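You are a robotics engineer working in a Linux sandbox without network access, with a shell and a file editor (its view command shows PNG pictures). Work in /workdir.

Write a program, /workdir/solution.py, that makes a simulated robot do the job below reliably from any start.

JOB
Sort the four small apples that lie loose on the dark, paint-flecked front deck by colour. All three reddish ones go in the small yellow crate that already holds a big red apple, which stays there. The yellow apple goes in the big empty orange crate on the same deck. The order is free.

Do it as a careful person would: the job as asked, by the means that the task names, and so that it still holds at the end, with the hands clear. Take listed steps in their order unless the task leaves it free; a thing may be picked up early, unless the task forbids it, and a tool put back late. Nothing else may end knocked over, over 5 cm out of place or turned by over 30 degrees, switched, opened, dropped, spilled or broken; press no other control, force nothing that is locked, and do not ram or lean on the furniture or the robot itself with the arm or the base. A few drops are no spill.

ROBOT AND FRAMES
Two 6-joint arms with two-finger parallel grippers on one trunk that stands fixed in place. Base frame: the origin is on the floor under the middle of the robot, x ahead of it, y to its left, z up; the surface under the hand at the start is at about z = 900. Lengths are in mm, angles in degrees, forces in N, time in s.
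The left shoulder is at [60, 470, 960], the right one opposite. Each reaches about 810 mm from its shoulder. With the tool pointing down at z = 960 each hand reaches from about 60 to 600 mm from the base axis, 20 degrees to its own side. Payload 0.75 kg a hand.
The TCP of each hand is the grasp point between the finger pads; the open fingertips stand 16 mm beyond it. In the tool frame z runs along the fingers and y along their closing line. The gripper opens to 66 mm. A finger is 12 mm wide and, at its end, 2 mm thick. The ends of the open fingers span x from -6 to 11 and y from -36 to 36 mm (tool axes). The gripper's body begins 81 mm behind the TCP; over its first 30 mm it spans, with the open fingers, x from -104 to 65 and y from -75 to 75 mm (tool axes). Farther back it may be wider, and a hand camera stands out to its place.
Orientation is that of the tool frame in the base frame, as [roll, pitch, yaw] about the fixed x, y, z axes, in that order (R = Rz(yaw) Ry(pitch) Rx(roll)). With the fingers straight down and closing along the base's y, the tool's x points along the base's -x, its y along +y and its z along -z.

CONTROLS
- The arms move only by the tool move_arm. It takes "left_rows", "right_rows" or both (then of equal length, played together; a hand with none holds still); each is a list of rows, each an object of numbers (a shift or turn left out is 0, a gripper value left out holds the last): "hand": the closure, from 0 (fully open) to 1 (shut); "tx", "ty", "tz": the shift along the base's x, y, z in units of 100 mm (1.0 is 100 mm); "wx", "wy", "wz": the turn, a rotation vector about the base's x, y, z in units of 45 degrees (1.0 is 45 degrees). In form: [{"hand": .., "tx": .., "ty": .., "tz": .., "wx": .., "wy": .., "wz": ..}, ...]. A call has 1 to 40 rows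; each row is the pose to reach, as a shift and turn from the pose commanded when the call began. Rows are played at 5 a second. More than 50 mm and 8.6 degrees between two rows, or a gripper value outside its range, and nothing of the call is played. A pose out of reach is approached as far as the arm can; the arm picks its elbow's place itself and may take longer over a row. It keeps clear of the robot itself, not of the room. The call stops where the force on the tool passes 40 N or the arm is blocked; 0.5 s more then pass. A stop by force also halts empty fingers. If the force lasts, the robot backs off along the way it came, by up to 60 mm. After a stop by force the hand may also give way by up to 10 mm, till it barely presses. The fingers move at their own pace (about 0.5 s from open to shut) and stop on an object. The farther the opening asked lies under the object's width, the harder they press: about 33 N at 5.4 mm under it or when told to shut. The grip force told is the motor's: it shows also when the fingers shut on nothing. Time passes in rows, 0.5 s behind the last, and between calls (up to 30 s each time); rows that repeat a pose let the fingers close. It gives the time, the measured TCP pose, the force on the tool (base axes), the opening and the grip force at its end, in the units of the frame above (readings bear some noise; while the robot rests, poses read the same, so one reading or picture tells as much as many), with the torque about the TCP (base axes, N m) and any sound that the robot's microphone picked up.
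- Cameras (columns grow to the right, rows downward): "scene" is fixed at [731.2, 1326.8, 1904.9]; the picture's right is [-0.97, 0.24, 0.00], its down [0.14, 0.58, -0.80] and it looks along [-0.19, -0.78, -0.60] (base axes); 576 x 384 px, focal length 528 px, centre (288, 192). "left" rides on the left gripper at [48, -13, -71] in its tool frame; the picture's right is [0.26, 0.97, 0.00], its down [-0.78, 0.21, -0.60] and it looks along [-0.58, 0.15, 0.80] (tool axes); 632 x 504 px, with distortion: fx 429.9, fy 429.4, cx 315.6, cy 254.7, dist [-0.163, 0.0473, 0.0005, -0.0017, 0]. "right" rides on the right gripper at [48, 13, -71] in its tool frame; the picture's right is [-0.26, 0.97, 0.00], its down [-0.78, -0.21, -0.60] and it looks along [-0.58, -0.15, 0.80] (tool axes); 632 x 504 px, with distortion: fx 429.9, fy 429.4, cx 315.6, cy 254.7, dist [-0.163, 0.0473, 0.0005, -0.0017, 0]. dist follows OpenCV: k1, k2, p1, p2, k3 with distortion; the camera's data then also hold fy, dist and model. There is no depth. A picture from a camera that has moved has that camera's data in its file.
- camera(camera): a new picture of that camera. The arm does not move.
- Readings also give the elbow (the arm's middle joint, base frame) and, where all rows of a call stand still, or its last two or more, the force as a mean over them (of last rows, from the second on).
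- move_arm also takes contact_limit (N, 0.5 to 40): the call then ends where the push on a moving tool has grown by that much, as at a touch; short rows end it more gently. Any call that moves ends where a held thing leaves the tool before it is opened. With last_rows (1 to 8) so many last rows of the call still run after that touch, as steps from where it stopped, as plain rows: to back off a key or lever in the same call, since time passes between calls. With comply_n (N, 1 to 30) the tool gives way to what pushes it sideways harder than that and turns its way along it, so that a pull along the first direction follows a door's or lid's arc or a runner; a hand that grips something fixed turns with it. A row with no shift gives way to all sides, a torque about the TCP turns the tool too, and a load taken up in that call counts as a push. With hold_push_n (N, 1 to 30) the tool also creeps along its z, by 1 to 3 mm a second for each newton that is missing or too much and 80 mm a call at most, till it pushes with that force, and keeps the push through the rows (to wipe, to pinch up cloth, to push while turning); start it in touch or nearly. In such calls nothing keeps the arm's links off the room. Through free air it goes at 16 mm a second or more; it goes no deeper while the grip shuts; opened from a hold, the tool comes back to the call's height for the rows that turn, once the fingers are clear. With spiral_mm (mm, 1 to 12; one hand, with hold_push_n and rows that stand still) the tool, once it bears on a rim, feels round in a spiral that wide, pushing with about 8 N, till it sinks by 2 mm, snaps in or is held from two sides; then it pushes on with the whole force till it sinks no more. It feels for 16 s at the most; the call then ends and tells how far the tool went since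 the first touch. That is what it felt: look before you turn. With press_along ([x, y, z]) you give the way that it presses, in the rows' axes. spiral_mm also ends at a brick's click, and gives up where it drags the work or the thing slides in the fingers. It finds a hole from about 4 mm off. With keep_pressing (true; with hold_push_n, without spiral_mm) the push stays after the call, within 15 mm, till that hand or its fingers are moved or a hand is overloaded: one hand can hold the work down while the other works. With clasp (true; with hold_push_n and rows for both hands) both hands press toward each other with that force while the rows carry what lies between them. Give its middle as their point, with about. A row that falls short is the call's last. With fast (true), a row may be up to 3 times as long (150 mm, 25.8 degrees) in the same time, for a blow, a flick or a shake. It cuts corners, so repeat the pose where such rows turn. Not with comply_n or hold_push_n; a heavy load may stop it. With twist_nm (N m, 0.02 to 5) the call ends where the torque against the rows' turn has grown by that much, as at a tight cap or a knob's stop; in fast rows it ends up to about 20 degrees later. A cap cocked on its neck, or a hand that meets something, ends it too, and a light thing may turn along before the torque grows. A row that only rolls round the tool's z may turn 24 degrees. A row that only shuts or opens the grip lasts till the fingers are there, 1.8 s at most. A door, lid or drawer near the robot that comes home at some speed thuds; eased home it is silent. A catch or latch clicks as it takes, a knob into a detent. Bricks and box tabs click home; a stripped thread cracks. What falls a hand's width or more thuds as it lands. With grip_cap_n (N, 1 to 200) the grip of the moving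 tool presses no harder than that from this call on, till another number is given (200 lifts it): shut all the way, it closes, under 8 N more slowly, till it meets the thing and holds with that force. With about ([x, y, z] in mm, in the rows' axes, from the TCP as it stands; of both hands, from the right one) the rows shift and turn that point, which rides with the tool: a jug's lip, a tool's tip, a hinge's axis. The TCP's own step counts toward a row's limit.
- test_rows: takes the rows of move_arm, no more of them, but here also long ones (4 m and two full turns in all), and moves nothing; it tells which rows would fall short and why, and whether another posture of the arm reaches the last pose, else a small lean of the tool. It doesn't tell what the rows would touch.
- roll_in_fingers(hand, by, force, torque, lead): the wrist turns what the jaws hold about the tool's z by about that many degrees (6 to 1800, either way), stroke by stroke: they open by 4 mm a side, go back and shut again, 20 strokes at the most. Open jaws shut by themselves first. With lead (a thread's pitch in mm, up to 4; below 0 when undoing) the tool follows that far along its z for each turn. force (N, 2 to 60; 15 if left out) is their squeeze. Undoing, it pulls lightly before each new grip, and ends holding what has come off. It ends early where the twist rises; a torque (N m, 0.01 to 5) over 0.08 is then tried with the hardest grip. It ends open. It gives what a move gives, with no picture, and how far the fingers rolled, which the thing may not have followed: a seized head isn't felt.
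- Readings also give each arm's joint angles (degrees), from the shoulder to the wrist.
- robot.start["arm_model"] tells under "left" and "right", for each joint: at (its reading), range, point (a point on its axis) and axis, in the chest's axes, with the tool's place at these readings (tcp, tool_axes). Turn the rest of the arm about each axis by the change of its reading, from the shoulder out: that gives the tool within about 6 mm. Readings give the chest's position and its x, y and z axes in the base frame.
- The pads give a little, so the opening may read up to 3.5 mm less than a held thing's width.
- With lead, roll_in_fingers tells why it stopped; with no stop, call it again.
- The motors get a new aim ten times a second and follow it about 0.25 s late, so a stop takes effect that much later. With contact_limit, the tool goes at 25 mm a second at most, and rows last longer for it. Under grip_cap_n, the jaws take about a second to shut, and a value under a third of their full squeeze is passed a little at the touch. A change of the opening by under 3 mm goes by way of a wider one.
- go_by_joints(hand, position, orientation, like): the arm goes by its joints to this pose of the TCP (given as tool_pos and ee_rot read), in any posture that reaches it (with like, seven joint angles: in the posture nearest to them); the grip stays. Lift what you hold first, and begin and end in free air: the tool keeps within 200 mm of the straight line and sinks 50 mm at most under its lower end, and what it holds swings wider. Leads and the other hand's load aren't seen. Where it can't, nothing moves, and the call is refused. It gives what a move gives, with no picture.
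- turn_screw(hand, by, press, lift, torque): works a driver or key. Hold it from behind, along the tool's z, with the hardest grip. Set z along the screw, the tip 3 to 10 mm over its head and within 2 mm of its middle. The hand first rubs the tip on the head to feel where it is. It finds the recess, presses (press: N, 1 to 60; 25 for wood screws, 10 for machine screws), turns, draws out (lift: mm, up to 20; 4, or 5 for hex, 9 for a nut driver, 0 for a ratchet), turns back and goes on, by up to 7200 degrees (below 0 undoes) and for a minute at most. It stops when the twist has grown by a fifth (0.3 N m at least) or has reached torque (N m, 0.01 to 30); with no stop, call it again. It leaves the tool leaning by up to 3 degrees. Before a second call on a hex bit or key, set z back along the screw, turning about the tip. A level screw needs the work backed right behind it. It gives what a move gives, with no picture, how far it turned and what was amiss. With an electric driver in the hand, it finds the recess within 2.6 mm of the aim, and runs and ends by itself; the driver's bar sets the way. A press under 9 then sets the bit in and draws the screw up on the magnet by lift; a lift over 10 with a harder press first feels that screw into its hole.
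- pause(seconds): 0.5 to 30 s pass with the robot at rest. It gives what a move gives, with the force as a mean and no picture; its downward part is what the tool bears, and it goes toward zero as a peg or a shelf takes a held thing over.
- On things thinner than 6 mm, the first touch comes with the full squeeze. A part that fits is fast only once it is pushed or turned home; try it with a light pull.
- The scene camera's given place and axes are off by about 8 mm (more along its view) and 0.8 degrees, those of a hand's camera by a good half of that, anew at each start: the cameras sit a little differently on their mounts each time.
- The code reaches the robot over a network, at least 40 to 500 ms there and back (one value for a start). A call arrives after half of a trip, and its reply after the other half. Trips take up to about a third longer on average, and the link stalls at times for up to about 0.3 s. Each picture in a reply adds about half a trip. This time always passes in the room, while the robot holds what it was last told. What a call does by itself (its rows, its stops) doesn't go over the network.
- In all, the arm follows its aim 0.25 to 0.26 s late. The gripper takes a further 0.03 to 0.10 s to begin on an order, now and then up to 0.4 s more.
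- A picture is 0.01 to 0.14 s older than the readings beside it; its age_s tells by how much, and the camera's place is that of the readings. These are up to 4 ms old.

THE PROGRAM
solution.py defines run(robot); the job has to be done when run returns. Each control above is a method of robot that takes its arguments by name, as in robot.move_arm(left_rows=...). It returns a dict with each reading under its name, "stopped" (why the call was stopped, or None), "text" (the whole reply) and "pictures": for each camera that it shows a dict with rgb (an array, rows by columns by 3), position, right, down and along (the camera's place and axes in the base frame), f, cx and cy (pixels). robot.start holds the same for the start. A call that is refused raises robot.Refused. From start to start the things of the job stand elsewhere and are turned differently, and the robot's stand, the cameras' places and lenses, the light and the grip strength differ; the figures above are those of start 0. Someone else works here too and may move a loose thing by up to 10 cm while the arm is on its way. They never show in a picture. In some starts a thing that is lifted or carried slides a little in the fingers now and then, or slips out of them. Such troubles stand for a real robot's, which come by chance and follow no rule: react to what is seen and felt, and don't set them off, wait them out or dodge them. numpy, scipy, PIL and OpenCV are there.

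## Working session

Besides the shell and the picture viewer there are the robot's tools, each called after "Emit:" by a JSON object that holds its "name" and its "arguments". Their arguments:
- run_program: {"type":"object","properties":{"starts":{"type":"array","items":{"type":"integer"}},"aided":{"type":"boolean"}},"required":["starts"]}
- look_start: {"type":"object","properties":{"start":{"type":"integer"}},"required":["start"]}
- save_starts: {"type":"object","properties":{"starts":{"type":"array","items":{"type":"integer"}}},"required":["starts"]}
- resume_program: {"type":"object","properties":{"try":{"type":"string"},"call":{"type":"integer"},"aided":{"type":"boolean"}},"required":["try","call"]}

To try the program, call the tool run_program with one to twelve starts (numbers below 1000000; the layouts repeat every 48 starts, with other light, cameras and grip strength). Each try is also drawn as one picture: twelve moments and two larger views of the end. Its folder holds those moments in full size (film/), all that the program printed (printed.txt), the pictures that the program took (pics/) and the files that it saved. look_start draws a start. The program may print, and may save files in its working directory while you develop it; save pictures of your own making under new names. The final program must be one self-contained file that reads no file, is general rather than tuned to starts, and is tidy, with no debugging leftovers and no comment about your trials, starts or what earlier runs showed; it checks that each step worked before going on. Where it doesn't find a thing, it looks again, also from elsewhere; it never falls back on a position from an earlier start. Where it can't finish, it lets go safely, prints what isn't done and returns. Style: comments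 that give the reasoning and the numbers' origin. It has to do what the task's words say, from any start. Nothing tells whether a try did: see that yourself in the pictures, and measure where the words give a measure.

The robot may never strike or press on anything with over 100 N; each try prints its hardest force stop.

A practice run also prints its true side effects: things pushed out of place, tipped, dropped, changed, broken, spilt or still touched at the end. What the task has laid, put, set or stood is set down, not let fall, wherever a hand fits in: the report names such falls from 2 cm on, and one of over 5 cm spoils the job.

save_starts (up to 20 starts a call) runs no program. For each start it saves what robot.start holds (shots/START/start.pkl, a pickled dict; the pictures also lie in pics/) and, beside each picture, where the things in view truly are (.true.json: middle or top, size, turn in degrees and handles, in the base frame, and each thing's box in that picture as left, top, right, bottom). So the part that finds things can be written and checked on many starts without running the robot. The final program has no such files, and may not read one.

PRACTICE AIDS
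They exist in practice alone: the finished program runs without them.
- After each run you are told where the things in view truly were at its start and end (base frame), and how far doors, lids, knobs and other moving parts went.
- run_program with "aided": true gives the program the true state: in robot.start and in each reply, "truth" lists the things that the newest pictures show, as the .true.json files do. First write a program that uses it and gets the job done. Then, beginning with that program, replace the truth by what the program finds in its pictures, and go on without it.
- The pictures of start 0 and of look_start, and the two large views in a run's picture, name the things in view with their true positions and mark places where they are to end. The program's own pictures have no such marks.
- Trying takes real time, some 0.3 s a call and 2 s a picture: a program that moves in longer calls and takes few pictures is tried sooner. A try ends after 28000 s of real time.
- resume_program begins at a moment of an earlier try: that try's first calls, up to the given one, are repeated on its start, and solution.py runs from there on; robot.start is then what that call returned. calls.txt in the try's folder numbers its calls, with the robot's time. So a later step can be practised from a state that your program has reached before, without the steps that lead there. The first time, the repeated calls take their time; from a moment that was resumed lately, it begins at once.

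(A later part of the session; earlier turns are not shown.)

```bash
cd /workdir && cat parts/20_things.py parts/30_see.py
```

```text
# ---------------------------------------------------------------------------------------------
# Things
#
# Each thing has three numbers, its fit, that pictures must tell. outline() gives points of its
# outline as a camera sees it, with the directions out of it there, in the thing's own axes;
# place() takes such points to the base frame. Both also work on many fits at once.
# ---------------------------------------------------------------------------------------------

DECK = 900.0
# Measured on the crates: both have upright walls and floors this thick and corners this round,
# and the foot is this much narrower than the rim on each side.
WALL, FLOOR, CORNER, FOOT_INSET = 17.0, 7.0, 22.0, 3.3
FLAT = 0.9  # the height of an apple's middle over the radius of its outline
LEEWAY = 4.0  # how much nearer than to other things the hand may come to a small apple in a crate


def corner_distance(x, y):
    """Signed distance from the quarter plane where both x and y are negative."""
    return np.hypot(np.maximum(x, 0), np.maximum(y, 0)) + np.minimum(np.maximum(x, y), 0)


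class Crate:
    """An open crate standing on the deck. Its fit is x, y and the bearing of its long side."""

    def __init__(self, colour, tint, length, width, height):
        self.colour, self.tint = colour, tint
        self.half, self.rim = np.array([length, width]) / 2, DECK + height
        self.fit = None

    def place(self, fit, local):
        return local @ about(Z, -fit[..., 2]) + fit[..., None, :] * [1, 1, 0]

    def outline(self, fit, eye, count=48):
        """A side that faces the camera shows its foot against the background, any other its rim."""
        out = np.repeat([X, Y, -X, -Y], count // 4, axis=0)
        along = np.cross(Z, out) * np.tile(np.linspace(-1, 1, count // 4), 4)[:, None]
        local = out * np.r_[self.half, 0] + along * np.r_[self.half - CORNER, 0]
        facing = ((eye - self.place(fit, local)) * (out @ about(Z, -fit[..., 2]))).sum(-1, keepdims=True) > 0
        return local + np.where(facing, (DECK + 3.5) * Z - FOOT_INSET * out, self.rim * Z), out

    def likeness(self, view):
        return view.tinted(self.tint)

    def outside(self, points):
        """How far points lie outside the outer wall, seen from above; below zero within it."""
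        local = (points[..., :2] - self.fit[:2]) @ about(Z, self.fit[2])[:2, :2]
        return corner_distance(*np.moveaxis(np.abs(local) - self.half + CORNER, -1, 0)) - CORNER

    def distance(self, points):
        return corner_distance(np.abs(self.outside(points) + WALL / 2) - WALL / 2, points[..., 2] - self.rim)

    def hides(self, points, eye):
        """Whether a wall stands between the points and the eye."""
        to_rim = (eye - points) * (self.rim - points[..., 2:]) / (eye[2] - points[..., 2:])
        way = [self.outside(points + share * to_rim) for share in (0, 0.5, 1)]
        return (np.min(way, axis=0) < 3) & (np.max(way, axis=0) > -WALL - 3)

    def floor(self):
        """Where an apple's middle may go: bounds in the crate's axes, and the points that they mean."""
        x, y = self.half - WALL - 30
        return [(-x, x), (-y, y)], lambda v: self.place(self.fit, np.c_[v, np.full(len(v), DECK + FLOOR)])


class Patch:
    """A small part of the deck to set an apple down on."""

    def __init__(self, middle):
        self.middle = middle

    def floor(self):
        return [(-10, 10)] * 2, lambda v: np.c_[v + self.middle[:2], np.full(len(v), DECK)]


class Apple:
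    """A ball lying on the deck or in a crate. Its fit is x, y and the radius."""

    def __init__(self, fit, crate, colour=None):
        self.fit, self.crate, self.colour = np.array(fit, float), crate, colour
        self.ground = DECK + FLOOR if crate else DECK
        self.doubt = 10.0  # how far off its place may be
        self.radii = []  # its radius in each view that showed it whole and from afar
        self.tries = 0  # how often a hand has set out for it

    @property
    def centre(self):
        return self.place(self.fit, np.zeros((1, 3)))[0]

    @property
    def radius(self):
        return self.fit[2]

    @property
    def girth(self):
        return np.median(self.radii or [self.radius])

    def place(self, fit, local):
        """Its own axes are scaled to the radius."""
        fit = fit[..., None, :]
        return local * fit[..., 2:] + fit * [1, 1, FLAT] + self.ground * Z

    def outline(self, fit, eye, count=48):
        centre = self.place(fit, np.zeros((1, 3)))
        radius = norm(self.place(fit, X[None]) - centre, axis=-1, keepdims=True)
        toward, sine = unit(eye - centre), radius / norm(eye - centre, axis=-1, keepdims=True)
        first = unit(np.cross(toward, X))
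        round_it = np.linspace(0, 2 * np.pi, count, endpoint=False)[:, None]
        local = (sine * toward + np.sqrt(np.abs(1 - sine ** 2))
                 * (first * np.cos(round_it) + np.cross(toward, first) * np.sin(round_it)))
        return local, local / radius

    def likeness(self, view):
        return view.fruit

    def distance(self, points):
        """The big apple gets a wider berth; a touch does no harm to a small one that is in its crate."""
        berth = 2 if self.colour == "big" else -LEEWAY if self.crate else 0
        return norm(points - self.centre, axis=-1) - self.radius - berth


# ---------------------------------------------------------------------------------------------
# Seeing
# ---------------------------------------------------------------------------------------------

# The part of the deck that is searched, in x and in y: all that the hands reach, with a margin.
FIELD = [(230, 900), (-620, 760)]


class View:
    """A picture with the place (eye) and axes of its camera."""

    def __init__(self, picture, eye=None, axes=None):
        self.eye = np.array(picture["position"], float) if eye is None else eye
        self.axes = np.array([picture["right"], picture["down"], picture["along"]]) if axes is None else axes
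        self.focal = np.array([picture["f"], picture.get("fy", picture["f"])])
        self.middle = np.array([picture["cx"], picture["cy"]])
        self.distortion = picture.get("dist", np.zeros(5))[:4]
        self.wobble = 0.003  # how far off its aim is after calibration, in radians
        self.rgb = cv2.GaussianBlur(picture["rgb"].astype(np.float32), (0, 0), 0.8)
        red, green, blue = np.moveaxis(self.rgb, -1, 0)
        # Apples and crates are warm; the deck with its rust, the grass and the machines are not.
        self.warm = (red - blue > 42) & (blue < 0.66 * red) & (green < 1.03 * red)
        # Glare adds green and blue to a crate's colour at about 0.7 to 1, so this stays the same
        # from its shady side to its sunny one.
        self.tint = (green - 0.7 * blue) / (red + 1)
        self.deck = blue > green + 2  # the deck's paint is purple, grass and leaves are not
        self.fruit = self.warm
        self.free = np.zeros_like(self.warm)  # where the robot isn't in the way
        self.free[2:-2, 2:-2] = True

    def edge_gaps(self):
        """For each of 12 bearings, how far each pixel is from an edge that faces about that way."""
        slopes = np.array([cv2.Sobel(self.rgb, cv2.CV_32F, *order) for order in ((1, 0), (0, 1))])
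        steepest = norm(slopes, axis=0).argmax(-1)[None, ..., None]
        across, down = np.take_along_axis(slopes, steepest, -1)[..., 0]
        edge = cv2.Canny(across.astype(np.int16), down.astype(np.int16), 20, 40, L2gradient=True) > 0
        facing = np.arctan2(down, across)
        alike = np.abs(np.sin(facing - np.arange(12)[:, None, None] * np.pi / 12)) < np.sin(np.radians(15))
        return np.array([cv2.distanceTransform(np.uint8(~mask), cv2.DIST_L2, 3) for mask in edge & alike])

    def tinted(self, tint):
        return self.warm & (np.abs(self.tint - tint) < 0.04 + 0.1 * tint)

    def shifted(self, shift, spin, pivot):
        """The same picture with its camera turned about the pivot, then shifted."""
        other, R = copy.copy(self), turn(spin)
        other.eye, other.axes = pivot + R @ (self.eye - pivot) + shift, self.axes @ R.T
        return other

    def project(self, points):
        x, y, ahead = np.moveaxis((points - self.eye) @ self.axes.T, -1, 0)
        # What lies beside or behind the camera is put far outside the picture.
        ahead = np.maximum(ahead, 0.4 * np.hypot(x, y) + 1e-6)
        x, y = x / ahead, y / ahead
        k1, k2, p1, p2 = self.distortion
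        r2 = x * x + y * y
        gain = 1 + k1 * r2 + k2 * r2 * r2 + 2 * (p1 * y + p2 * x)
        return np.stack([x * gain + p2 * r2, y * gain + p1 * r2], -1) * self.focal + self.middle

    def pixels(self, points):
        """Row and column of points; those out of sight land on the border, which isn't free."""
        column, row = np.moveaxis(np.rint(self.project(points)).astype(int), -1, 0)
        return np.clip(row, 0, self.free.shape[0] - 1), np.clip(column, 0, self.free.shape[1] - 1)

    def cover(self, points, thickness):
        """The pixels of the convex body that the points span."""
        body = points[:, None] + thickness * unit(np.array(list(itertools.product((-1.0, 0, 1), repeat=3))))
        hull = cv2.convexHull(np.rint(self.project(body.reshape(-1, 3))).astype(np.int32))
        return cv2.fillConvexPoly(np.zeros(self.free.shape, np.uint8), hull, 1) > 0

    def hide(self, parts):
        for points, thickness in parts:
            self.free &= ~self.cover(points, thickness)

    def mark_fruit(self, crates):
        """Fruit is what is warm and isn't the tint of a crate that is in that part of the picture."""
        self.fruit = self.warm.copy()
        for crate in crates:
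            ring = crate.place(crate.fit, crate.outline(crate.fit, self.eye)[0]) * [1, 1, 0]
            self.fruit &= ~(self.tinted(crate.tint) & self.cover(np.vstack([ring + DECK * Z, ring + crate.rim * Z]), 4))

    def doubt(self, points):
        """How far off this view may place things that lie at the points."""
        return self.wobble * ((self.eye - points) ** 2).sum(-1) / np.maximum(self.eye[2] - points[..., 2], 1)

    def sees(self, points, crates=()):
        seen = self.free[self.pixels(points)]
        for crate in crates:
            seen &= ~crate.hides(points, self.eye)
        return seen


def outline_score(view, thing, fits, warp=lambda points: points):
    """For each fit, the share of the outline with the thing's colour within and none without."""
    vote = (2.0 * thing.likeness(view) - 1) * view.free
    local, out = thing.outline(fits, view.eye, 32 if isinstance(thing, Crate) else 8)
    # Wide margins draw a search toward the thing, narrow ones settle it.
    return np.mean([(vote[view.pixels(warp(thing.place(fits, local - margin * out)))]
                     - np.maximum(vote[view.pixels(warp(thing.place(fits, local + margin * out)))], 0)).mean(-1)
                    for margin in (6, 16, 36)], axis=0)


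def edges(view, thing, reach, crates=()):
    """Follow the picture across the thing's outline, reach mm to either side, to its true edge.

    Gives the outline's points that have an edge, the edges' pixels, the normals there, and how
    many mm outside the outline the edges lie.
    """
    local, out = thing.outline(thing.fit, view.eye)
    scale = view.focal[0] / norm(thing.place(thing.fit, local) - view.eye, axis=-1).mean()
    # Steps of half a pixel, and 3 pixels more at each end to see what lies on either side of an edge.
    half = int(2 * max(reach * scale, 2)) + 6
    across = thing.place(thing.fit, local + out * np.arange(-half, half + 1)[:, None, None] / (2 * scale))
    uv = view.project(across).astype(np.float32)
    colours = cv2.remap(view.rgb, uv[..., 0], uv[..., 1], cv2.INTER_LINEAR)
    red, green, blue = np.moveaxis(gaussian_filter1d(colours, 1.5, axis=0, order=1), -1, 0)
    like, warm, seen = thing.likeness(view)[view.pixels(across)], view.warm[view.pixels(across)], view.sees(across, crates)
    # Against the deck the warmth falls, whatever its white flecks do; against warm things any colour may change.
    strength = np.where(warm[12:], norm([red, green, blue], axis=0)[6:-6], (blue - red)[6:-6])
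    # An apple tinges the floor beside it, so its own colour beyond an edge only makes that count less.
    beyond = np.where(like[12:], 0.0 if isinstance(thing, Crate) else 0.6, 1)
    strength = strength * beyond * (like[:-12] & seen[:-12] & seen[12:])
    found, step = strength.max(0) > 1.5, strength.argmax(0) + 6
    edge = uv[step, np.arange(len(local))]
    sight = thing.place(thing.fit, local) - view.eye
    outward = thing.place(thing.fit, local + out) - thing.place(thing.fit, local)
    tangent = np.cross(outward, Z if isinstance(thing, Crate) else unit(sight))
    normal = unit(view.project(view.eye + sight + tangent) - view.project(view.eye + sight))[:, ::-1] * [1, -1]
    # An edge is good to 0.6 pixels, and the things' shapes to 0.8 mm.
    return local[found], edge[found], normal[found] / np.hypot(0.6, 0.8 * scale), (step[found] - half) / (2 * scale)


def misfit(view, thing, fit, found, usual):
    """How far the edges lie off the outline; far beyond the usual, they count less and less."""
    local, edge, normal, _ = found
    off = ((view.project(thing.place(fit, local)) - edge) * normal).sum(-1)
    return np.sign(off) * usual * np.sqrt(np.log1p((off / usual) ** 2))


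def settle(views, thing, reaches, doubt, crates=()):
    """Fit a thing to its edges in the views. Gives the share of its outline that the best view confirms."""
    prior = thing.fit
    for reach in reaches:
        found = [edges(view, thing, reach, crates) for view in views]
        thing.fit = least_squares(
            lambda fit: np.concatenate([(fit - prior) / doubt]
                                       + [misfit(v, thing, fit, f, reach / 3) for v, f in zip(views, found)]),
            thing.fit, ftol=1e-4).x
    return max((np.abs(misfit(v, thing, thing.fit, f, 10)) < 2).sum() for v, f in zip(views, found)) / 48


def find_crate(views, crate, bounds):
    """Search the views for a crate. Gives the best fit and the share of the outline that it has edges for."""
    fits, _ = evolve(lambda fits: -sum(outline_score(view, crate, fits) for view in views),
                     bounds, [60, 60, 30], keep=25)
    trial = copy.copy(crate)
    trial.fit = fits[0]
    share = settle(views, trial, (15, 8, 4), [30, 30, 15])
    return trial.fit, share


def skin_evidence(view, apple, fits, crates):
    """For each fit: how much of that disc is in sight, how much of this is fruit, and how much is not even warm."""
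    local, _ = apple.outline(fits, view.eye, 12)
    disc = apple.place(fits, np.concatenate([local * 0.85, local * 0.6, local[:, ::3] * 0.3], 1))
    seen, pixels = view.sees(disc, crates) & (view.doubt(disc.mean(1, keepdims=True)) < 14), view.pixels(disc)
    count = np.maximum(seen.sum(-1), 1)
    return seen.mean(-1), (view.fruit[pixels] & seen).sum(-1) / count, (~view.warm[pixels] & seen).sum(-1) / count


def rim_evidence(view, apple, fits, crates, tolerance):
    """For each fit: the shares of the outline that are in sight with, and without, an edge running along it."""
    rim = apple.place(fits, apple.outline(fits, view.eye, 32)[0])
    uv = view.project(rim)
    run = np.roll(uv, 1, axis=1) - np.roll(uv, -1, axis=1)
    gaps = view.edge_gaps
    bearing = np.rint(np.arctan2(-run[..., 0], run[..., 1]) / np.pi * len(gaps)).astype(int) % len(gaps)
    near = np.hypot(1.2, tolerance * view.focal[0] / norm(rim - view.eye, axis=-1))
    edge, seen = np.clip(2 - gaps[bearing, *view.pixels(rim)] / (0.7 * near), 0, 1), view.sees(rim, crates)
    return (seen * edge).mean(-1), (seen * (1 - edge)).mean(-1)


def find_apples(view, crates):
    """The apples that a view shows on the deck and in the crates.

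    Colour only tells where one might be, since apples tinge the crate round them. Round edges decide.
    """
    view.mark_fruit(crates)
    fits = np.stack(np.meshgrid(*[np.arange(*ends, 4.0) for ends in FIELD], [29.0, 32, 35, 41]), -1).reshape(-1, 3)
    probe = Apple(fits[0], None)
    nearly_fruit = cv2.dilate((view.fruit & view.free).astype(np.uint8), np.ones((15, 15))) > 0
    fits = fits[nearly_fruit[view.pixels(probe.place(fits, 0.5 * np.array([X, Y, -X, -Y])))].sum(1) > 1]
    for crate in crates:
        fits = fits[np.abs(crate.outside(fits) + WALL / 2) > fits[:, 2] - 8]
    in_sight, fruit, cold = skin_evidence(view, probe, fits, crates)
    fits = fits[(in_sight > 0.3) & (fruit > 0.25) & (cold < 0.15)]
    view, apples, scores = view.shifted(0, np.zeros(3), view.eye), [], None
    while len(fits):
        if scores is None:
            scores = np.dot([1, -0.5], rim_evidence(view, probe, fits, crates, 3)) * np.sqrt(fits[:, 2] / 32)
        if scores.max() < 0.2:
            break
        fit = fits[scores.argmax()]
        scores[norm(fits - fit, axis=1) < 15] = 0
        apple = Apple(fit, next((crate for crate in crates if crate.outside(fit) < 0), None))
        # A crate's floor is higher than the deck, so the same disc means a place nearer to the camera.
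        apple.fit[:2] += (view.eye - fit)[:2] * (apple.ground - DECK) / (view.eye[2] - DECK)
        settle([view], apple, (4, 3), [10, 10, 3], crates)
        (edged,), (bare,) = rim_evidence(view, apple, apple.fit[None], crates, 2)
        skin = view.cover(apple.centre[None], 0.85 * apple.radius) & view.fruit & view.free
        around = view.cover(apple.centre[None], 1.6 * apple.radius) & ~view.warm & view.free
        on_deck = view.deck[around].sum() > 0.15 * around.sum()
        if edged < max(0.35, 1.5 * bare) or not 27 < apple.radius < 45 or not skin.any() or not (apple.crate or on_deck):
            continue
        # Green over red is over 0.74 on the yellow apple and under 0.62 on the reddish ones. The big
        # one is told by its radius (41 against 33 mm) and its deeper red (tint 0.15 against 0.3).
        if np.median(view.rgb[skin, 1] / view.rgb[skin, 0]) > 0.68:
            apple.colour = "yellow"
        else:
            apple.colour = "big" if (apple.radius - 37) / 4 > (np.median(view.tint[skin]) - 0.21) / 0.06 else "red"
        apple.doubt = view.doubt(apple.centre) / edged ** 2
        # From close by, an apple with high shoulders looks larger than a wider one without.
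        if edged > 0.65 and norm(apple.centre - view.eye) > 270:
            apple.radii.append(apple.radius)
        DBG(note=apple, ev=np.array([edged, bare, *np.ravel(skin_evidence(view, apple, apple.fit[None], crates)), np.median(view.rgb[skin, 1] / view.rgb[skin, 0]), np.median(view.tint[skin])]))
        apples.append(apple)
        view.free = view.free & ~view.cover(apple.centre[None], 1.15 * apple.radius)
        fits, scores = fits[norm(fits[:, :2] - fit[:2], axis=1) > 0.75 * (fits[:, 2] + fit[2])], None
    return apples


def narrowest(view, apple):
    """The level direction in which an apple, seen from above, is narrowest."""
    local, _, _, bulge = edges(view, apple, 5)
    bearing = np.arctan2(local[:, 1], local[:, 0])[:, None] * [1, 2, 3]
    # Of the outline's waves, only the second changes the width.
    waves = np.c_[np.cos(bearing), np.sin(bearing), np.ones(len(local))]
    sizes = least_squares(lambda k: np.r_[waves @ k - bulge, k / 3], np.zeros(7), loss="cauchy", f_scale=0.7).x
    middle = np.arctan2(-sizes[4], -sizes[1]) / 2
    return np.array([np.cos(middle), np.sin(middle), 0])
```

```bash
cd /workdir && cat parts/35_calibrate.py parts/40_plan.py
```

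```text
# ---------------------------------------------------------------------------------------------
# Calibration
# ---------------------------------------------------------------------------------------------

# The outline that an open finger shows the hand's camera, in the tool frame (measured in its
# pictures): down the outer edge, across the tip and up the inner edge.
FINGER_OUTLINE = np.array([(15.2, 48.2, -17.6), (8.0, 33.2, 17.4), (-2.0, 33.0, 16.8), (-14.2, 36.3, -18.2)])


def find_mount(arm, pictures):
    """The camera's true place and axes on the gripper, from where the open fingers show."""
    # The fingers are darker than anything else; the clipping keeps bright things from counting more.
    light = np.mean([np.log(np.clip(View(picture).rgb.max(2), 30, 130)) for picture in pictures], axis=0)
    view = View(pictures[0], arm.given_lens, arm.given_axes)
    lines = [np.linspace(a, b, count)[1:-1] for outline in (FINGER_OUTLINE, FINGER_OUTLINE[::-1] * [1, -1, 1])
             for a, b, count in zip(outline, outline[1:], (22, 9, 22))]
    points = np.vstack(lines)
    normal = unit(np.vstack([np.gradient(view.project(line), axis=0) for line in lines]))[:, ::-1] * [-1, 1]

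    def light_at(uv):
        return map_coordinates(light, [uv[..., 1], uv[..., 0]], order=1, cval=np.nan)

    def seen_with(error):
        return view.shifted(error[:3], error[3:], view.eye)

    shifts = np.array(list(itertools.product(np.arange(-14.0, 15), repeat=3)))
    uv = view.project(points - shifts[:, None])
    contrast = np.nan_to_num(np.clip(light_at(uv + 4 * normal) - light_at(uv - 4 * normal), -0.3, 0.4)).mean(1)
    error = np.r_[shifts[contrast.argmax()], 0, 0, 0]
    for reach in (8, 5, 3):
        across = seen_with(error).project(points) + normal * np.arange(-reach, reach, 0.25)[:, None, None]
        rise = np.nan_to_num(gaussian_filter1d(light_at(across), 3, axis=0, order=1, mode="nearest"))
        edge, found = across[rise.argmax(0), np.arange(len(points))], rise.max(0) > 0.012
        error = least_squares(
            lambda e: np.r_[((seen_with(e).project(points) - edge) * normal).sum(1)[found], e[:3] / 4, e[3:] / 0.3],
            error, loss="soft_l1").x
    return seen_with(error).eye, seen_with(error).axes


def align(scene, looks, crates, apples):
    """Find the errors of the scene camera and of the arms that make all views show the same things.

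    looks gives, for each arm, its (view, TCP, wrist axes). An error is a shift and a turn. Gives
    the corrected scene view and each arm's error, and moves the things to where they then are.
    """
    things = [*crates, *apples]
    # Neighbouring edge points err together, the more so on apples, which aren't quite balls.
    weights = [0.5] * len(crates) + [0.15] * len(apples)
    shots = [(1 + number, *look) for number, arm in enumerate(looks) for look in looks[arm]]
    # One row each for the scene camera and the arms, as far off as they are said to be, and one for
    # what each posture adds to its arm's error.
    doubt = np.repeat([(8, 0.8)] + [(3.5, 4)] * len(looks) + [(1.2, 0.5)] * len(shots), 3, axis=1)
    errors, first_fits = np.zeros(doubt.shape), np.array([thing.fit for thing in things])

    def corrected(errors):
        return [scene.shifted(errors[0, :3], errors[0, 3:], scene.eye)] + [
            view.shifted(errors[row, :3] + own[:3], wrist @ errors[row, 3:] + own[3:], tcp)
            for (row, view, tcp, wrist), own in zip(shots, errors[1 + len(looks):])]

    def unpack(numbers):
        return numbers[:doubt.size].reshape(doubt.shape), numbers[doubt.size:].reshape(-1, 3)

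    def residuals(numbers):
        errors, fits = unpack(numbers)
        views = corrected(errors)
        return np.concatenate([(errors / doubt).ravel(), ((fits - first_fits) / [60, 60, 4]).ravel()]
                              + [weights[t] * misfit(views[v], things[t], fits[t], edge, reach / 3) for v, t, edge in found])

    for row, arm in enumerate(looks, 1):
        errors[row, 3:] = rough_skew(looks[arm], things)
    for reach in (25, 15, 8, 4, 4):
        found = [(v, t, edges(view, thing, min(reach, 15), crates) if thing in apples else edges(view, thing, reach))
                 for v, view in enumerate(corrected(errors)) for t, thing in enumerate(things)]
        found = [item for item in found if len(item[2][0]) > 3]
        start = np.concatenate([errors.ravel()] + [thing.fit for thing in things])
        errors, fits = unpack(least_squares(residuals, start, max_nfev=10).x)
        for thing, fit in zip(things, fits):
            thing.fit = fit
    return corrected(errors)[0], errors[1:1 + len(looks)]


def rough_skew(looks, things):
    """The skew at which a hand's views best show the things about where the scene camera has them."""
    def cost(trials):
        total = (norm(trials[:, 3:], axis=1) / 100) ** 2
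        for view, tcp, wrist in looks:
            back, shift = turn(trials[:, :3] @ wrist.T), np.pad(trials[:, None, 3:], [(0, 0), (0, 0), (0, 1)])
            for thing in things:
                total -= outline_score(view, thing, thing.fit, lambda points: (points + shift - tcp) @ back + tcp)
        return total

    return evolve(cost, [(-10, 10)] * 3 + [(-45, 45)] * 2, [4, 4, 7, 45, 45], keep=25)[0][0, :3]


# ---------------------------------------------------------------------------------------------
# Planning
# ---------------------------------------------------------------------------------------------

PAD = 3.0  # the pads' middle, in the tool's x
STANDOFF = 58.0  # with an apple's middle this far ahead, the fingertips are 8 mm clear of its top
MACHINE = 800.0  # the machine behind the crates overhangs the deck from a little beyond this x
REACH = 755.0  # how far from the shoulder a hand can grasp on the deck, leaning by 60 degrees
UNFIT = 1000.0  # the cost of a pose that can't be used

# Lean beyond the least that reaches, side lean and spin.
ATTITUDES = [(-15, 40), (-40, 40), (-175, 175)]


def clearance(arm, p, R, things, ground):
    """The gripper's least distance from the things, the machine and what the apple lies on.

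    The ground's height is known better than the things' places, so it is granted 6 mm.
    """
    points = arm.gripper_points(p, R)
    gaps = [points[..., 2] - ground + 6, MACHINE - points[..., 0]] + [t.distance(points) for t in things]
    return (np.min(gaps, axis=0) - arm.gripper[:, 3]).min(-1)


def tightness(gap):
    """A cost for coming close: none from 16 mm on, steep below the 6 mm that places may be off."""
    return (np.maximum(16 - gap, 0) / 5) ** 2 + np.maximum(6 - gap, 0) ** 2 + UNFIT * (gap < -4)


def strain(arm, p, R):
    """A cost for a stretched arm, whose friction reads as force, and for a wound-up wrist."""
    q = arm.joints(p, R)
    beyond = np.maximum(JOINT_MIN - q, q - JOINT_MAX).max(-1)
    return ((np.maximum(60 - q[..., 2], 0) / 22) ** 3 + (q[..., 3] / 60) ** 2 + (q[..., 5] / 300) ** 2
            + (UNFIT + 100 * beyond) * (beyond > 0))


def tipping(up, other, snug):
    """A cost for setting an apple down at another tilt than it lay, both given as up in tool axes.

    Up to 15 degrees or so it rocks back, beyond that it rolls. One that fills the gripper must not
    roll about any axis but the closing line, or it jams between the open fingers.
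    """
    return 4 * np.tanh((angle(up, other) / 22) ** 2) + snug * (np.degrees(up[..., 1] - other[..., 1]) / 7) ** 2


def grasp_clearance(arm, p, R, apple, things):
    """The clearance on the way to a grasp, which runs along the fingers."""
    ahead = arm.true_axes(p, R)[..., 2]
    near = [t for t in things if t is not apple and t.distance(apple.centre) < 220]
    return np.min([clearance(arm, p - back * ahead, R, near, apple.ground) for back in (0, 20, 40, STANDOFF)], axis=0)


def way_out(axes):
    """The steepest direction in which the open fingers slide off an apple without pushing it."""
    closing = axes[..., 1]
    return unit(Z - closing * closing[..., 2:])


def plan_grasps(arm, apple, things, narrow, depth=3.0, up=None):
    """Poses to grasp the apple in, cheapest first: TCPs, attitudes, up in tool axes, and costs.

    The apple's middle is to lie depth beyond the TCP. If narrow is given, the fingers are to close
    along that direction; if up is, the apple will be set down with that tool direction upward.
    """
    def poses(v):
        R = arm.attitude(apple.centre, arm.least_lean(apple.centre) + v[:, 0], v[:, 1], v[:, 2])
        axes = arm.true_axes(apple.centre, R)
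        return apple.centre - axes @ [PAD, 0, depth], R, axes

    def cost(v):
        p, R, axes = poses(v)
        total = (np.maximum(strain(arm, p, R), strain(arm, p - STANDOFF * axes[:, :, 2], R))
                 + tightness(grasp_clearance(arm, p, R, apple, things) - 2) + (angle(axes[:, 2], -Z) / 40) ** 2)
        # Apples are up to 10 % wider slantwise than across, so the closing line is kept level.
        total += (np.degrees(axes[:, 2, 1]) / (15 if narrow is None else 3)) ** 2
        if narrow is not None:
            total += (np.degrees(axes[:, :, 1] @ np.cross(Z, narrow)) / 8) ** 2
        return total if up is None else total + tipping(axes[:, 2], up, narrow is not None)

    samples, costs = evolve(cost, ATTITUDES, [15, 20, 20])
    p, R, axes = poses(samples)
    return p, R, axes[:, 2], costs


def plan_release(arm, area, things, radius, snug, more, ups, up_costs, in_hand=None):
    """The cheapest pose to let an apple go in, such that so many more can follow it.

    The area gives bounds for two numbers and a function that makes ground points of them. The
    apple is upright when one of the tool directions ups is, each at its cost. Before the grasp,
    its place in the hand is still to be chosen. Gives the pose, that place and the cost.
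    """
    bounds, ground_points = area
    middle = ground_points(np.mean(bounds, axis=1)[None])[0]
    things = [t for t in things if t.distance(middle) < 300]

    def poses(v):
        spot = ground_points(v[:, :2]) + FLAT * radius * Z
        R = arm.attitude(spot, arm.least_lean(spot) + v[:, 2], v[:, 3], v[:, 4])
        axes = arm.true_axes(spot, R)
        held = PAD * X + v[:, 5:6] * Z if in_hand is None else np.broadcast_to(in_hand, spot.shape)
        return spot + np.maximum(v[:, 6:], 0) * Z - np.einsum("nij,nj->ni", axes, held), R, axes, spot, held

    def room_cost(v):
        p, R, _, _, held = poses(v)
        # Where the hand doesn't fit in all the way, it may stop a little short of the ground.
        short = np.maximum(v[:, 6], 0)
        return (strain(arm, p, R) + tightness(release_clearance(arm, p, R, held, radius, things, middle[2]))
                + (held[:, 2] / 7) ** 2 + short / 2 + (np.maximum(short - 8, 0) / 2) ** 2)

    def cost(v):
        return room_cost(v) + (tipping(poses(v)[2][:, None, 2], ups, snug) + up_costs).min(1)

    samples, own = evolve(cost, [*bounds, *ATTITUDES, (-1, 4 if snug else 7), (-30, 30)],
                          [15, 15, 1000, 1000, 120, 1000, 1000])
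    p, R, _, spot, held = poses(samples)
    total = own
    if more:
        # after[i, j]: what release j costs on top once an apple lies at spot i.
        to_hand = (norm(arm.gripper_points(p, R) - spot[:, None, None], axis=-1) - arm.gripper[:, 3]).min(-1)
        gap = np.minimum(to_hand, norm(spot - spot[:, None], axis=-1) - radius) - radius + LEEWAY
        after = np.minimum(tightness(gap), 200)
        second = room_cost(samples) + after
        total = own + (second if more == 1 else second + (second[:, None] + after).min(-1)).min(-1)
    best = total.argmin()
    return (p[best], R[best]), held[best], own[best]


def release_clearance(arm, p, R, in_hand, radius, things, ground):
    """The clearance of the hand and the apple in it at a release, and of the hand on its way out."""
    axes = arm.true_axes(p, R)
    centre = p + np.einsum("...ij,...j->...i", axes, in_hand)
    return np.min([clearance(arm, p + out * way_out(axes), R, things, ground) for out in (0, 25)]
                  + [t.distance(centre) - radius + 2 for t in things], axis=0)


def plan_look(arm, point, distance, level, slant):
    """A pose above the level from which the hand's camera sees the point from about that distance.

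    It looks down on it as steeply as it can; slant is the angle off the vertical that still does.
    """
    def poses(v):
        bearing_to = point + np.cross(Z, unit(point - arm.shoulder)) * v[:, 3:4]
        R = arm.attitude(bearing_to, v[:, 0], v[:, 1], v[:, 2])
        axes = arm.true_axes(bearing_to, R)
        # The point is to show in the picture's upper middle, which the fingers leave free.
        ray = axes @ (unit(np.array([0, -0.22, 1])) @ arm.lens_axes)
        return point - distance * v[:, 4:] * ray - axes @ arm.lens, R, ray

    def cost(v):
        p, R, ray = poses(v)
        return (strain(arm, p, R) + tightness(clearance(arm, p, R, [], level - 10))
                + (angle(ray, -Z) / slant) ** 2 + ((v[:, 4] - 1) / 0.15) ** 2)

    samples, costs = evolve(cost, [(-30, 80), *ATTITUDES[1:], (-1, 1), (0.7, 2)], [30, 40, 60, 10, 10])
    if costs[0] >= UNFIT:
        raise Setback(f"the {arm.side} hand can't look there")
    p, R, _ = poses(samples[:1])
    return p[0], R[0]
```

```bash
cd /workdir && cat parts/50_job.py
```

```text
# ---------------------------------------------------------------------------------------------
# The job
# ---------------------------------------------------------------------------------------------

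COUNTS = {"red": 3, "yellow": 1, "big": 1}
SNUG = 32.6  # from this girth on, an apple may go between the open fingers only where it is narrowest
WIDE, JAMMED, EMPTY = 61.5, 65.2, 25.0  # openings on such an apple, on one that jams, and on none


class Job:
    """Keeps a map of the crates and apples, and sorts by it."""

    def __init__(self, robot):
        self.robot = robot
        self.setbacks = (Setback, robot.Refused)
        self.arms = [Arm(robot, "left"), Arm(robot, "right")]
        small, big = Crate("yellow", 0.48, 345, 245, 85.7), Crate("orange", 0.275, 490, 345, 101.5)
        self.crates = [small, big]
        self.home = {"red": small, "big": small, "yellow": big}
        self.apples = []
        self.deck = []  # places that are known to be on the deck
        self.mirages = []  # places where the scene camera showed an apple and a closer look none
        self.scene = View(robot.start["pictures"]["scene"])

    # Getting about

    def nearest_arm(self, point):
        return min(self.arms, key=lambda arm: norm(arm.shoulder[:2] - point[:2]))

    def level(self, *points):
        """The height that clears all that a hand passes over between the points."""
        way = np.linspace(points[0], points[-1], 12)
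        rims = [crate.rim for crate in self.crates if crate.fit is None or crate.outside(way).min() < 170]
        return max([DECK + 70] + rims) + 20

    def go(self, arm, p, R):
        """Go to the pose or to above it. One arm works at a time."""
        for other in self.arms:
            if other is not arm:
                self.park(other)
        arm.travel(p, R, self.level(arm.p, p))

    def park(self, arm):
        """In front of its own shoulder and high up, a hand is clear of the other arm and of the deck."""
        p = arm.shoulder + [230, 0, 220]
        if norm(arm.p - p) > 40:
            arm.travel(p, arm.attitude(p, 0.0, 0.0, arm.joints(arm.p, arm.R)[5]), self.level(arm.p, p))

    # Looking

    def scene_view(self):
        view = View(self.robot.camera(camera="scene")["pictures"]["scene"], self.scene.eye, self.scene.axes)
        for arm in self.arms:
            view.hide(arm.limbs() + [(arm.p[None], 48)] * arm.loaded)
        return view

    def hand_view(self, arm, picture=None, pose=None):
        picture = picture or arm.photograph()
        p, R = pose or (arm.p, arm.R)
        axes = arm.true_axes(p, R)
        view = View(picture, p + axes @ arm.lens, arm.lens_axes @ axes.T)
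        view.wobble = 0.018
        view.hide([(p + finger @ axes.T, 3) for finger in arm.fingers()] + [(p[None], 42)] * arm.loaded)
        return view

    def look_at(self, arm, point, distance=280, slant=20):
        self.go(arm, *plan_look(arm, point, distance, self.level(point), slant))
        view = self.hand_view(arm)
        return view, self.observe(view)

    def viewpoints(self):
        """Places to look at in a search: the crates, then the deck by about a picture's width."""
        points = [crate.place(crate.fit, np.array([[share * crate.half[0], 0, DECK + 30]]))[0]
                  for crate in self.crates if crate.fit is not None for share in (0, -0.5, 0.5)]
        return points + [np.array([x, y, DECK + 30]) for y in (-350, -170, 10, 190, 370, 550) for x in (390, 620)]

    def find_crates(self):
        for crate in self.crates:
            fit, share = find_crate([self.scene], crate, [*FIELD, (0, 200)])
            points = self.viewpoints()
            while share < 0.35:
                if not points:
                    raise Setback(f"the {crate.colour} crate is nowhere to be seen")
                point = points.pop(int(np.argmin([norm(p[:2] - fit[:2]) for p in points])))
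                arm = self.nearest_arm(point)
                self.go(arm, *plan_look(arm, point, 380, self.level(point) + 50, 45))
                fit, share = find_crate([self.hand_view(arm)], crate, [*FIELD, (0, 200)])
            crate.fit = fit

    def calibrate(self):
        """Each hand takes three looks at its part of the work, and all views are brought to agree."""
        for arm in self.arms:
            self.scene.hide(arm.limbs())
        self.find_crates()
        self.note_apples(self.scene)
        shots = {}
        for arm, crate in zip(self.arms[::-1], sorted(self.crates, key=lambda crate: crate.fit[1])):
            middle = np.r_[crate.fit[:2], DECK + 50]
            loose = np.median([a.centre for a in self.astray() if self.home[a.colour] is crate] or [middle - 150 * X], 0)
            shots[arm] = []
            for point, slant in ((loose, 60), (middle, 60), (0.7 * middle + 0.3 * loose, 15)):
                self.go(arm, *plan_look(arm, point, 300, self.level(point), slant))
                shots[arm].append((arm.photograph(), arm.p, arm.R))
            arm.mount(*find_mount(arm, [self.robot.start["pictures"][arm.side]] + [shot[0] for shot in shots[arm]]))
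        looks = {arm: [(self.hand_view(arm, picture, (p, R)), p, arm.wrist_axes(p, R)) for picture, p, R in shots[arm]]
                 for arm in shots}
        self.scene, errors = align(self.scene, looks, self.crates, self.apples)
        DBG('calib', errors.ravel(), [c.fit for c in self.crates], crates=self.crates)
        for arm, error in zip(shots, errors):
            arm.correct(error[:3], error[3:])
            for picture, p, R in shots[arm]:
                self.note_apples(self.hand_view(arm, picture, (p + error[:3], R)))
        self.deck = [crate.fit[:2] for crate in self.crates]

    def observe(self, *views):
        """Bring the map up to date. Gives the apples that the last view shows."""
        for crate in self.crates:
            share = settle(views, crate, (6, 3), [1, 1, 0.3])
            if share < 0.7:
                fit, better = find_crate(views, crate, crate.fit[:, None] + np.outer([130, 130, 45], [-1, 1]))
                if better > max(share + 0.12, 0.3):
                    DBG('crate moved', crate.colour, fit - crate.fit, share * 100, better * 100)
                    self.shift_crate(crate, fit)
        return [self.note_apples(view) for view in views][-1]

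    def shift_crate(self, crate, fit):
        """A crate that was moved has taken its apples along."""
        for apple in self.apples:
            if apple.crate is crate:
                local = (apple.fit - crate.fit) * [1, 1, 0] @ about(Z, crate.fit[2])
                apple.fit, apple.doubt = np.r_[crate.place(fit, local[None])[0, :2], apple.radius], 15.0
        crate.fit = fit

    def note_apples(self, view):
        """Take in the apples that a view shows, and forget those whose place it shows to be empty."""
        found = find_apples(view, self.crates)
        old, new = list(self.apples), []
        for apple in found:
            same = min(old, key=lambda other: norm(other.centre - apple.centre), default=None)
            if same and norm(same.centre - apple.centre) < 40:
                old.remove(same)
                apple.radii, apple.tries = same.radii + apple.radii, same.tries
                same.radii = apple.radii
                surer = same.doubt < apple.doubt and norm(same.centre - apple.centre) < 2 * apple.doubt
                new.append(same if surer else apple)
            elif view.wobble > self.scene.wobble or all(norm(apple.centre - place) > 10 for place in self.mirages):
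                new.append(apple)
        for apple in old:
            in_sight, fruit, cold = np.ravel(skin_evidence(view, apple, apple.fit[None], self.crates))
            if in_sight < 0.5 or fruit > 0.2 and cold < 0.5:
                new.append(apple)
        # One too many of a colour: those astray will get a close look, a doubtful one at home is dropped.
        new.sort(key=lambda apple: apple.doubt * (apple.crate is self.home[apple.colour]))
        self.apples = [apple for number, apple in enumerate(new)
                       if sum(other.colour == apple.colour for other in new[:number]) < COUNTS[apple.colour]
                       or apple.crate is not self.home[apple.colour] or apple.doubt < 8]
        return found

    def search(self):
        """Look about with the hands till one of the missing apples turns up."""
        missing = len(self.missing())
        for point in self.viewpoints():
            with contextlib.suppress(*self.setbacks):
                self.look_at(self.nearest_arm(point), point, 320, 40)
            if len(self.missing()) < missing:
                return

    def things(self, but=None):
        return self.crates + [apple for apple in self.apples if apple is not but]

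    def astray(self):
        return [a for a in self.apples if a.colour != "big" and a.crate is not self.home[a.colour]]

    def missing(self):
        return list((Counter(COUNTS) - Counter(apple.colour for apple in self.apples)).elements())

    def known_at(self, place, within):
        """The small apple that the map has at about this place."""
        near = [a for a in self.astray() if norm(a.centre - place) < within]
        if not near:
            raise Setback("the apple isn't where it was")
        return min(near, key=lambda apple: norm(apple.centre - place))

    # Handling

    def inspect(self, arm, apple):
        """Look at an apple from straight above. Gives it as seen from there, and that view."""
        view, found = self.look_at(arm, apple.centre, 190, 4)
        if not any(norm(other.centre - apple.centre) < 40 for other in found) and apple.tries > 1:
            self.apples = [other for other in self.apples if other is not apple]
        if all(norm(other.centre - apple.centre) > 40 for other in self.apples):
            self.mirages.append(apple.centre)
        seen = self.known_at(apple.centre, 40)
        if seen.colour != apple.colour or not any(norm(other.centre - seen.centre) < 15 for other in found):
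            raise Setback("a closer look doesn't show the same apple")
        return seen, view

    def transfer(self, apple):
        """Take an apple to its crate or, where no hand reaches both, to the deck between the arms."""
        crate = self.home[apple.colour]
        arms = sorted(self.arms, key=lambda arm: arm is not self.nearest_arm(crate.fit))
        arms = [arm for arm in arms if norm(apple.centre - arm.shoulder) < REACH]
        apple.tries += 1
        if not arms:
            raise Setback(f"no hand reaches the {apple.colour} apple")
        arm = arms[-1] if apple.tries % 3 == 0 else arms[0]
        apple, view = self.inspect(arm, apple)

        more = sum(other.colour == apple.colour for other in self.astray()) - 1
        snug = apple.girth > SNUG - (not more)
        narrow = narrowest(view, apple) if snug else None
        things = self.things(but=apple)
        _, _, ups, costs = plan_grasps(arm, apple, things, narrow)
        # A tight grasp waits for a second try, since taking its neighbours may make room.
        if costs[0] >= (45 if apple.tries == 1 else UNFIT):
            raise Setback(f"the {arm.side} hand has no room to grasp the {apple.colour} apple")
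        goal, more = (crate, more) if arm is self.nearest_arm(crate.fit) else (self.halfway(apple), 0)
        release, in_hand, cost = plan_release(arm, goal.floor(), things, apple.girth, snug, more, ups, costs)
        if cost >= UNFIT:
            raise Setback(f"the {arm.side} hand has no room to set the {apple.colour} apple down")
        p, R, _, costs = plan_grasps(arm, apple, things, narrow, in_hand[2], arm.true_axes(*release)[2])
        DBG('plan', arm.side, apple.colour, apple.fit, apple.girth, 'snug', snug, 'slant', angle(view.eye - apple.centre, Z), 'cost', cost, costs[0], 'q', arm.joints(p[0], R[0]).round(), apple=apple, narrow=narrowest(view, apple))
        apple = self.pick(arm, apple, R[0], in_hand)
        self.carry(arm, apple, goal, more)

    def halfway(self, apple):
        """A free patch of deck near both arms. The deck is convex, so it lies all between places on it."""
        self.deck.append(apple.fit[:2])
        shares = np.random.default_rng(0).dirichlet(np.full(len(self.deck), 0.5), 3000)
        points = np.c_[shares @ self.deck, np.full(len(shares), DECK + 30)]
        room = np.min([crate.outside(points) for crate in self.crates]
                      + [other.distance(points) for other in self.apples if other is not apple], axis=0)
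        far = np.max([norm(points - arm.shoulder, axis=1) for arm in self.arms], axis=0)
        return Patch(points[np.argmax(np.minimum(room, 90) - 0.3 * far)])

    def pick(self, arm, apple, R, in_hand):
        """Close in along the fingers, aiming anew from each picture, and grip. Gives the apple as last seen."""
        axes = arm.true_axes(apple.centre, R)

        def short_by(ahead):
            return apple.centre - axes @ [PAD, 0, ahead], R

        room = grasp_clearance(arm, *short_by(in_hand[2]), apple, self.things())
        self.go(arm, *short_by(STANDOFF + 25))
        self.observe(self.scene_view(), self.hand_view(arm))
        apple = self.known_at(apple.centre, 15)
        if grasp_clearance(arm, *short_by(in_hand[2]), apple, self.things()) < min(room - 8, 0):
            raise Setback("something has come into the way of the grasp")
        for ahead in (STANDOFF, 36):
            arm.move(short_by(ahead), step=12)
            view = self.hand_view(arm)
            view.mark_fruit(self.crates)
            settle([view], apple, (10, 5, 3), [10, 10, 3], self.crates)
            (edged,), (bare,) = rim_evidence(view, apple, apple.fit[None], self.crates, 2.5)
            DBG('  seen', (apple.centre - arm.p) @ arm.true_axes(arm.p, arm.R), apple.radius, edged * 100, bare * 100, 'room', room)
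            if edged < max(0.35, 1.5 * bare):
                apple.doubt = 20.0
                raise Setback("the apple isn't in front of the fingers")
        try:
            arm.touch_down(short_by(28), short_by(in_hand[2]), step=7)
            arm.grip(0)
            DBG('  grip', arm.opening, arm.squeeze, (apple.centre - arm.p) @ axes, arm.force)
            if not 45 < arm.opening < JAMMED:
                apple.radii = [SNUG + 1] * 20 if arm.opening > WIDE else apple.radii
                raise Setback(f"the fingers don't hold the apple well: they are {arm.opening:.1f} mm apart")
        except self.setbacks:
            apple.doubt = 20.0
            self.let_go(arm, self.things(but=apple), apple.ground)
            raise
        arm.loaded = True
        self.apples.remove(apple)
        self.deck.append(apple.fit[:2])
        DBG(arm.photograph() and '')
        return apple

    def carry(self, arm, apple, goal, more):
        """Put the held apple down at the goal or, if that keeps failing, back where it lay."""
        axes = arm.true_axes(arm.p, arm.R)
        in_hand = (apple.centre - arm.p) @ axes * [1, 0, 1]  # the fingers have centred it between them
        snug = arm.opening > WIDE
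        for place in [goal] * 4 + [apple.crate or Patch(apple.centre)] * 3:
            try:
                self.lower(arm, apple, place, snug, more * (place is goal), axes[2], in_hand)
                break
            except self.setbacks as setback:
                print(setback)
                DBG('SETBACK', setback, arm.p, arm.force, arm.opening)
                arm.grip(0)
                if arm.opening < EMPTY:
                    self.look_for_fallen(arm, apple)
                    raise Setback(f"the {apple.colour} apple slipped out of the fingers") from setback
        spot = arm.p + arm.true_axes(arm.p, arm.R) @ in_hand
        laid = Apple([*spot[:2], apple.girth], place if place in self.crates else None, apple.colour)
        laid.radii, laid.tries = apple.radii, apple.tries
        things = self.things()
        self.apples.append(laid)
        self.let_go(arm, things, laid.ground)
        self.look_at(arm, spot if laid.crate is None else (spot + np.r_[place.fit[:2], spot[2]]) / 2)

    def lower(self, arm, apple, place, snug, more, up, in_hand):
        """Carry the apple over the place, see that it is still free, and lower the apple onto it."""
        pose, _, cost = plan_release(arm, place.floor(), self.things(), apple.girth, snug, more, up[None], 0, in_hand)
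        if cost >= UNFIT:
            raise Setback(f"the {arm.side} hand has no room to set the {apple.colour} apple down")
        spot = pose[0] + arm.true_axes(*pose) @ in_hand

        def room():
            return release_clearance(arm, *pose, in_hand, apple.girth, self.things(), DECK)

        planned = room()
        arm.move(arm.lifted(arm.p, arm.R, 30), step=10)
        self.go(arm, *pose)
        self.observe(self.scene_view(), self.hand_view(arm))
        DBG('  put', cost, 'gap', planned, room(), 'spot', spot, 'tip', angle(arm.true_axes(*pose)[2], up), 'lean', angle(arm.true_axes(*pose)[2], -Z), 'q', arm.joints(*pose).round(), arm.opening)
        if room() < min(planned - 4, 5) or any((c.outside(spot) < 0) != (c is place) for c in self.crates):
            raise Setback("the place for the apple isn't as it was")
        arm.move(arm.lifted(*pose, 20), step=15)
        arm.touch_down(arm.lifted(*pose, -1), step=5)
        DBG('  down', arm.photograph() and '', arm.p - pose[0], arm.force, arm.opening, held=arm.p + arm.true_axes(arm.p, arm.R) @ in_hand, crate=self.home[apple.colour])
        if arm.opening < EMPTY:
            raise Setback("the fingers are empty")

    def let_go(self, arm, things, ground):
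        """Open and slide the fingers off the apple; one that jams between them is twisted loose."""
        down, width = (arm.p, arm.R), arm.opening
        for twist in (0, 25, 45, 65):
            if twist:
                arm.grip(0)
                arm.touch_down(arm.lifted(*down, -3), step=6)
            arm.grip(OPEN)
            arm.loaded = False
            if twist:
                turned = max((down[1] @ about(Z, way * twist) for way in (1.0, -1.0)),
                             key=lambda R: clearance(arm, down[0], R, things, ground) - strain(arm, down[0], R))
                arm.move(arm.lifted(down[0], turned, -7), step=3)
            out = 40 * way_out(arm.true_axes(arm.p, arm.R))
            p, R = arm.lifted(arm.p, arm.R, out[2])
            arm.move((p + out * [1, 1, 0], R), step=8)
            if width < WIDE:
                return
            # Only an apple that has come along keeps the fingers from closing this little.
            arm.grip(WIDE - 4)
            DBG('  loose?', arm.opening, arm.squeeze)
            if arm.opening < WIDE - 1:
                arm.grip(OPEN)
                return
        raise Setback("the apple is jammed between the fingers")

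    def look_for_fallen(self, arm, apple):
        below = np.r_[arm.p[:2], DECK + 30]
        arm.loaded = False
        arm.move(arm.above(arm.p, arm.R, self.level(arm.p)))
        arm.grip(OPEN)
        self.robot.pause(seconds=3)  # it may still be rolling
        self.look_at(arm, below)
        crate = np.r_[self.home[apple.colour].fit[:2], DECK + 30]
        self.look_at(self.nearest_arm(crate), crate)

    # The whole job

    def next_apple(self):
        """The yellow one first, so that the arms change over once; the widest last, when the deck is clear."""
        self.observe(self.scene_view())
        DBG('map', *[f"{a.colour[0]}{'' if a.crate is None else '@' + a.crate.colour[0]}{a.fit.round()}±{a.doubt:.0f}" for a in self.apples])
        return min((apple for apple in self.astray() if apple.tries < 6), default=None,
                   key=lambda apple: (apple.tries, apple.colour != "yellow", apple.girth))

    def run(self):
        searches = 3
        for _ in range(30):
            try:
                if not self.deck:
                    self.calibrate()
                apple = self.next_apple()
                if apple is None:
                    # With the hands out of the way, the scene camera checks once more.
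                    for arm in self.arms:
                        self.park(arm)
                    apple = self.next_apple()
                if searches and ("big" in self.missing() or self.missing() and apple is None):
                    searches -= 1
                    self.search()
                elif apple:
                    self.transfer(apple)
                else:
                    break
            except self.setbacks as setback:
                print(setback)
                DBG('SETBACK', setback, [(a.p, a.force) for a in self.arms])
        for arm in self.arms:
            with contextlib.suppress(*self.setbacks):
                self.park(arm)
        undone = ([f"a {a.colour} apple isn't in the {self.home[a.colour].colour} crate" for a in self.astray()]
                  + [f"a {colour} apple wasn't found" for colour in self.missing()])
        print("Not done: " + "; ".join(undone) + "." if undone else "All four apples are sorted.")


def run(robot):
    Job(robot).run()
```

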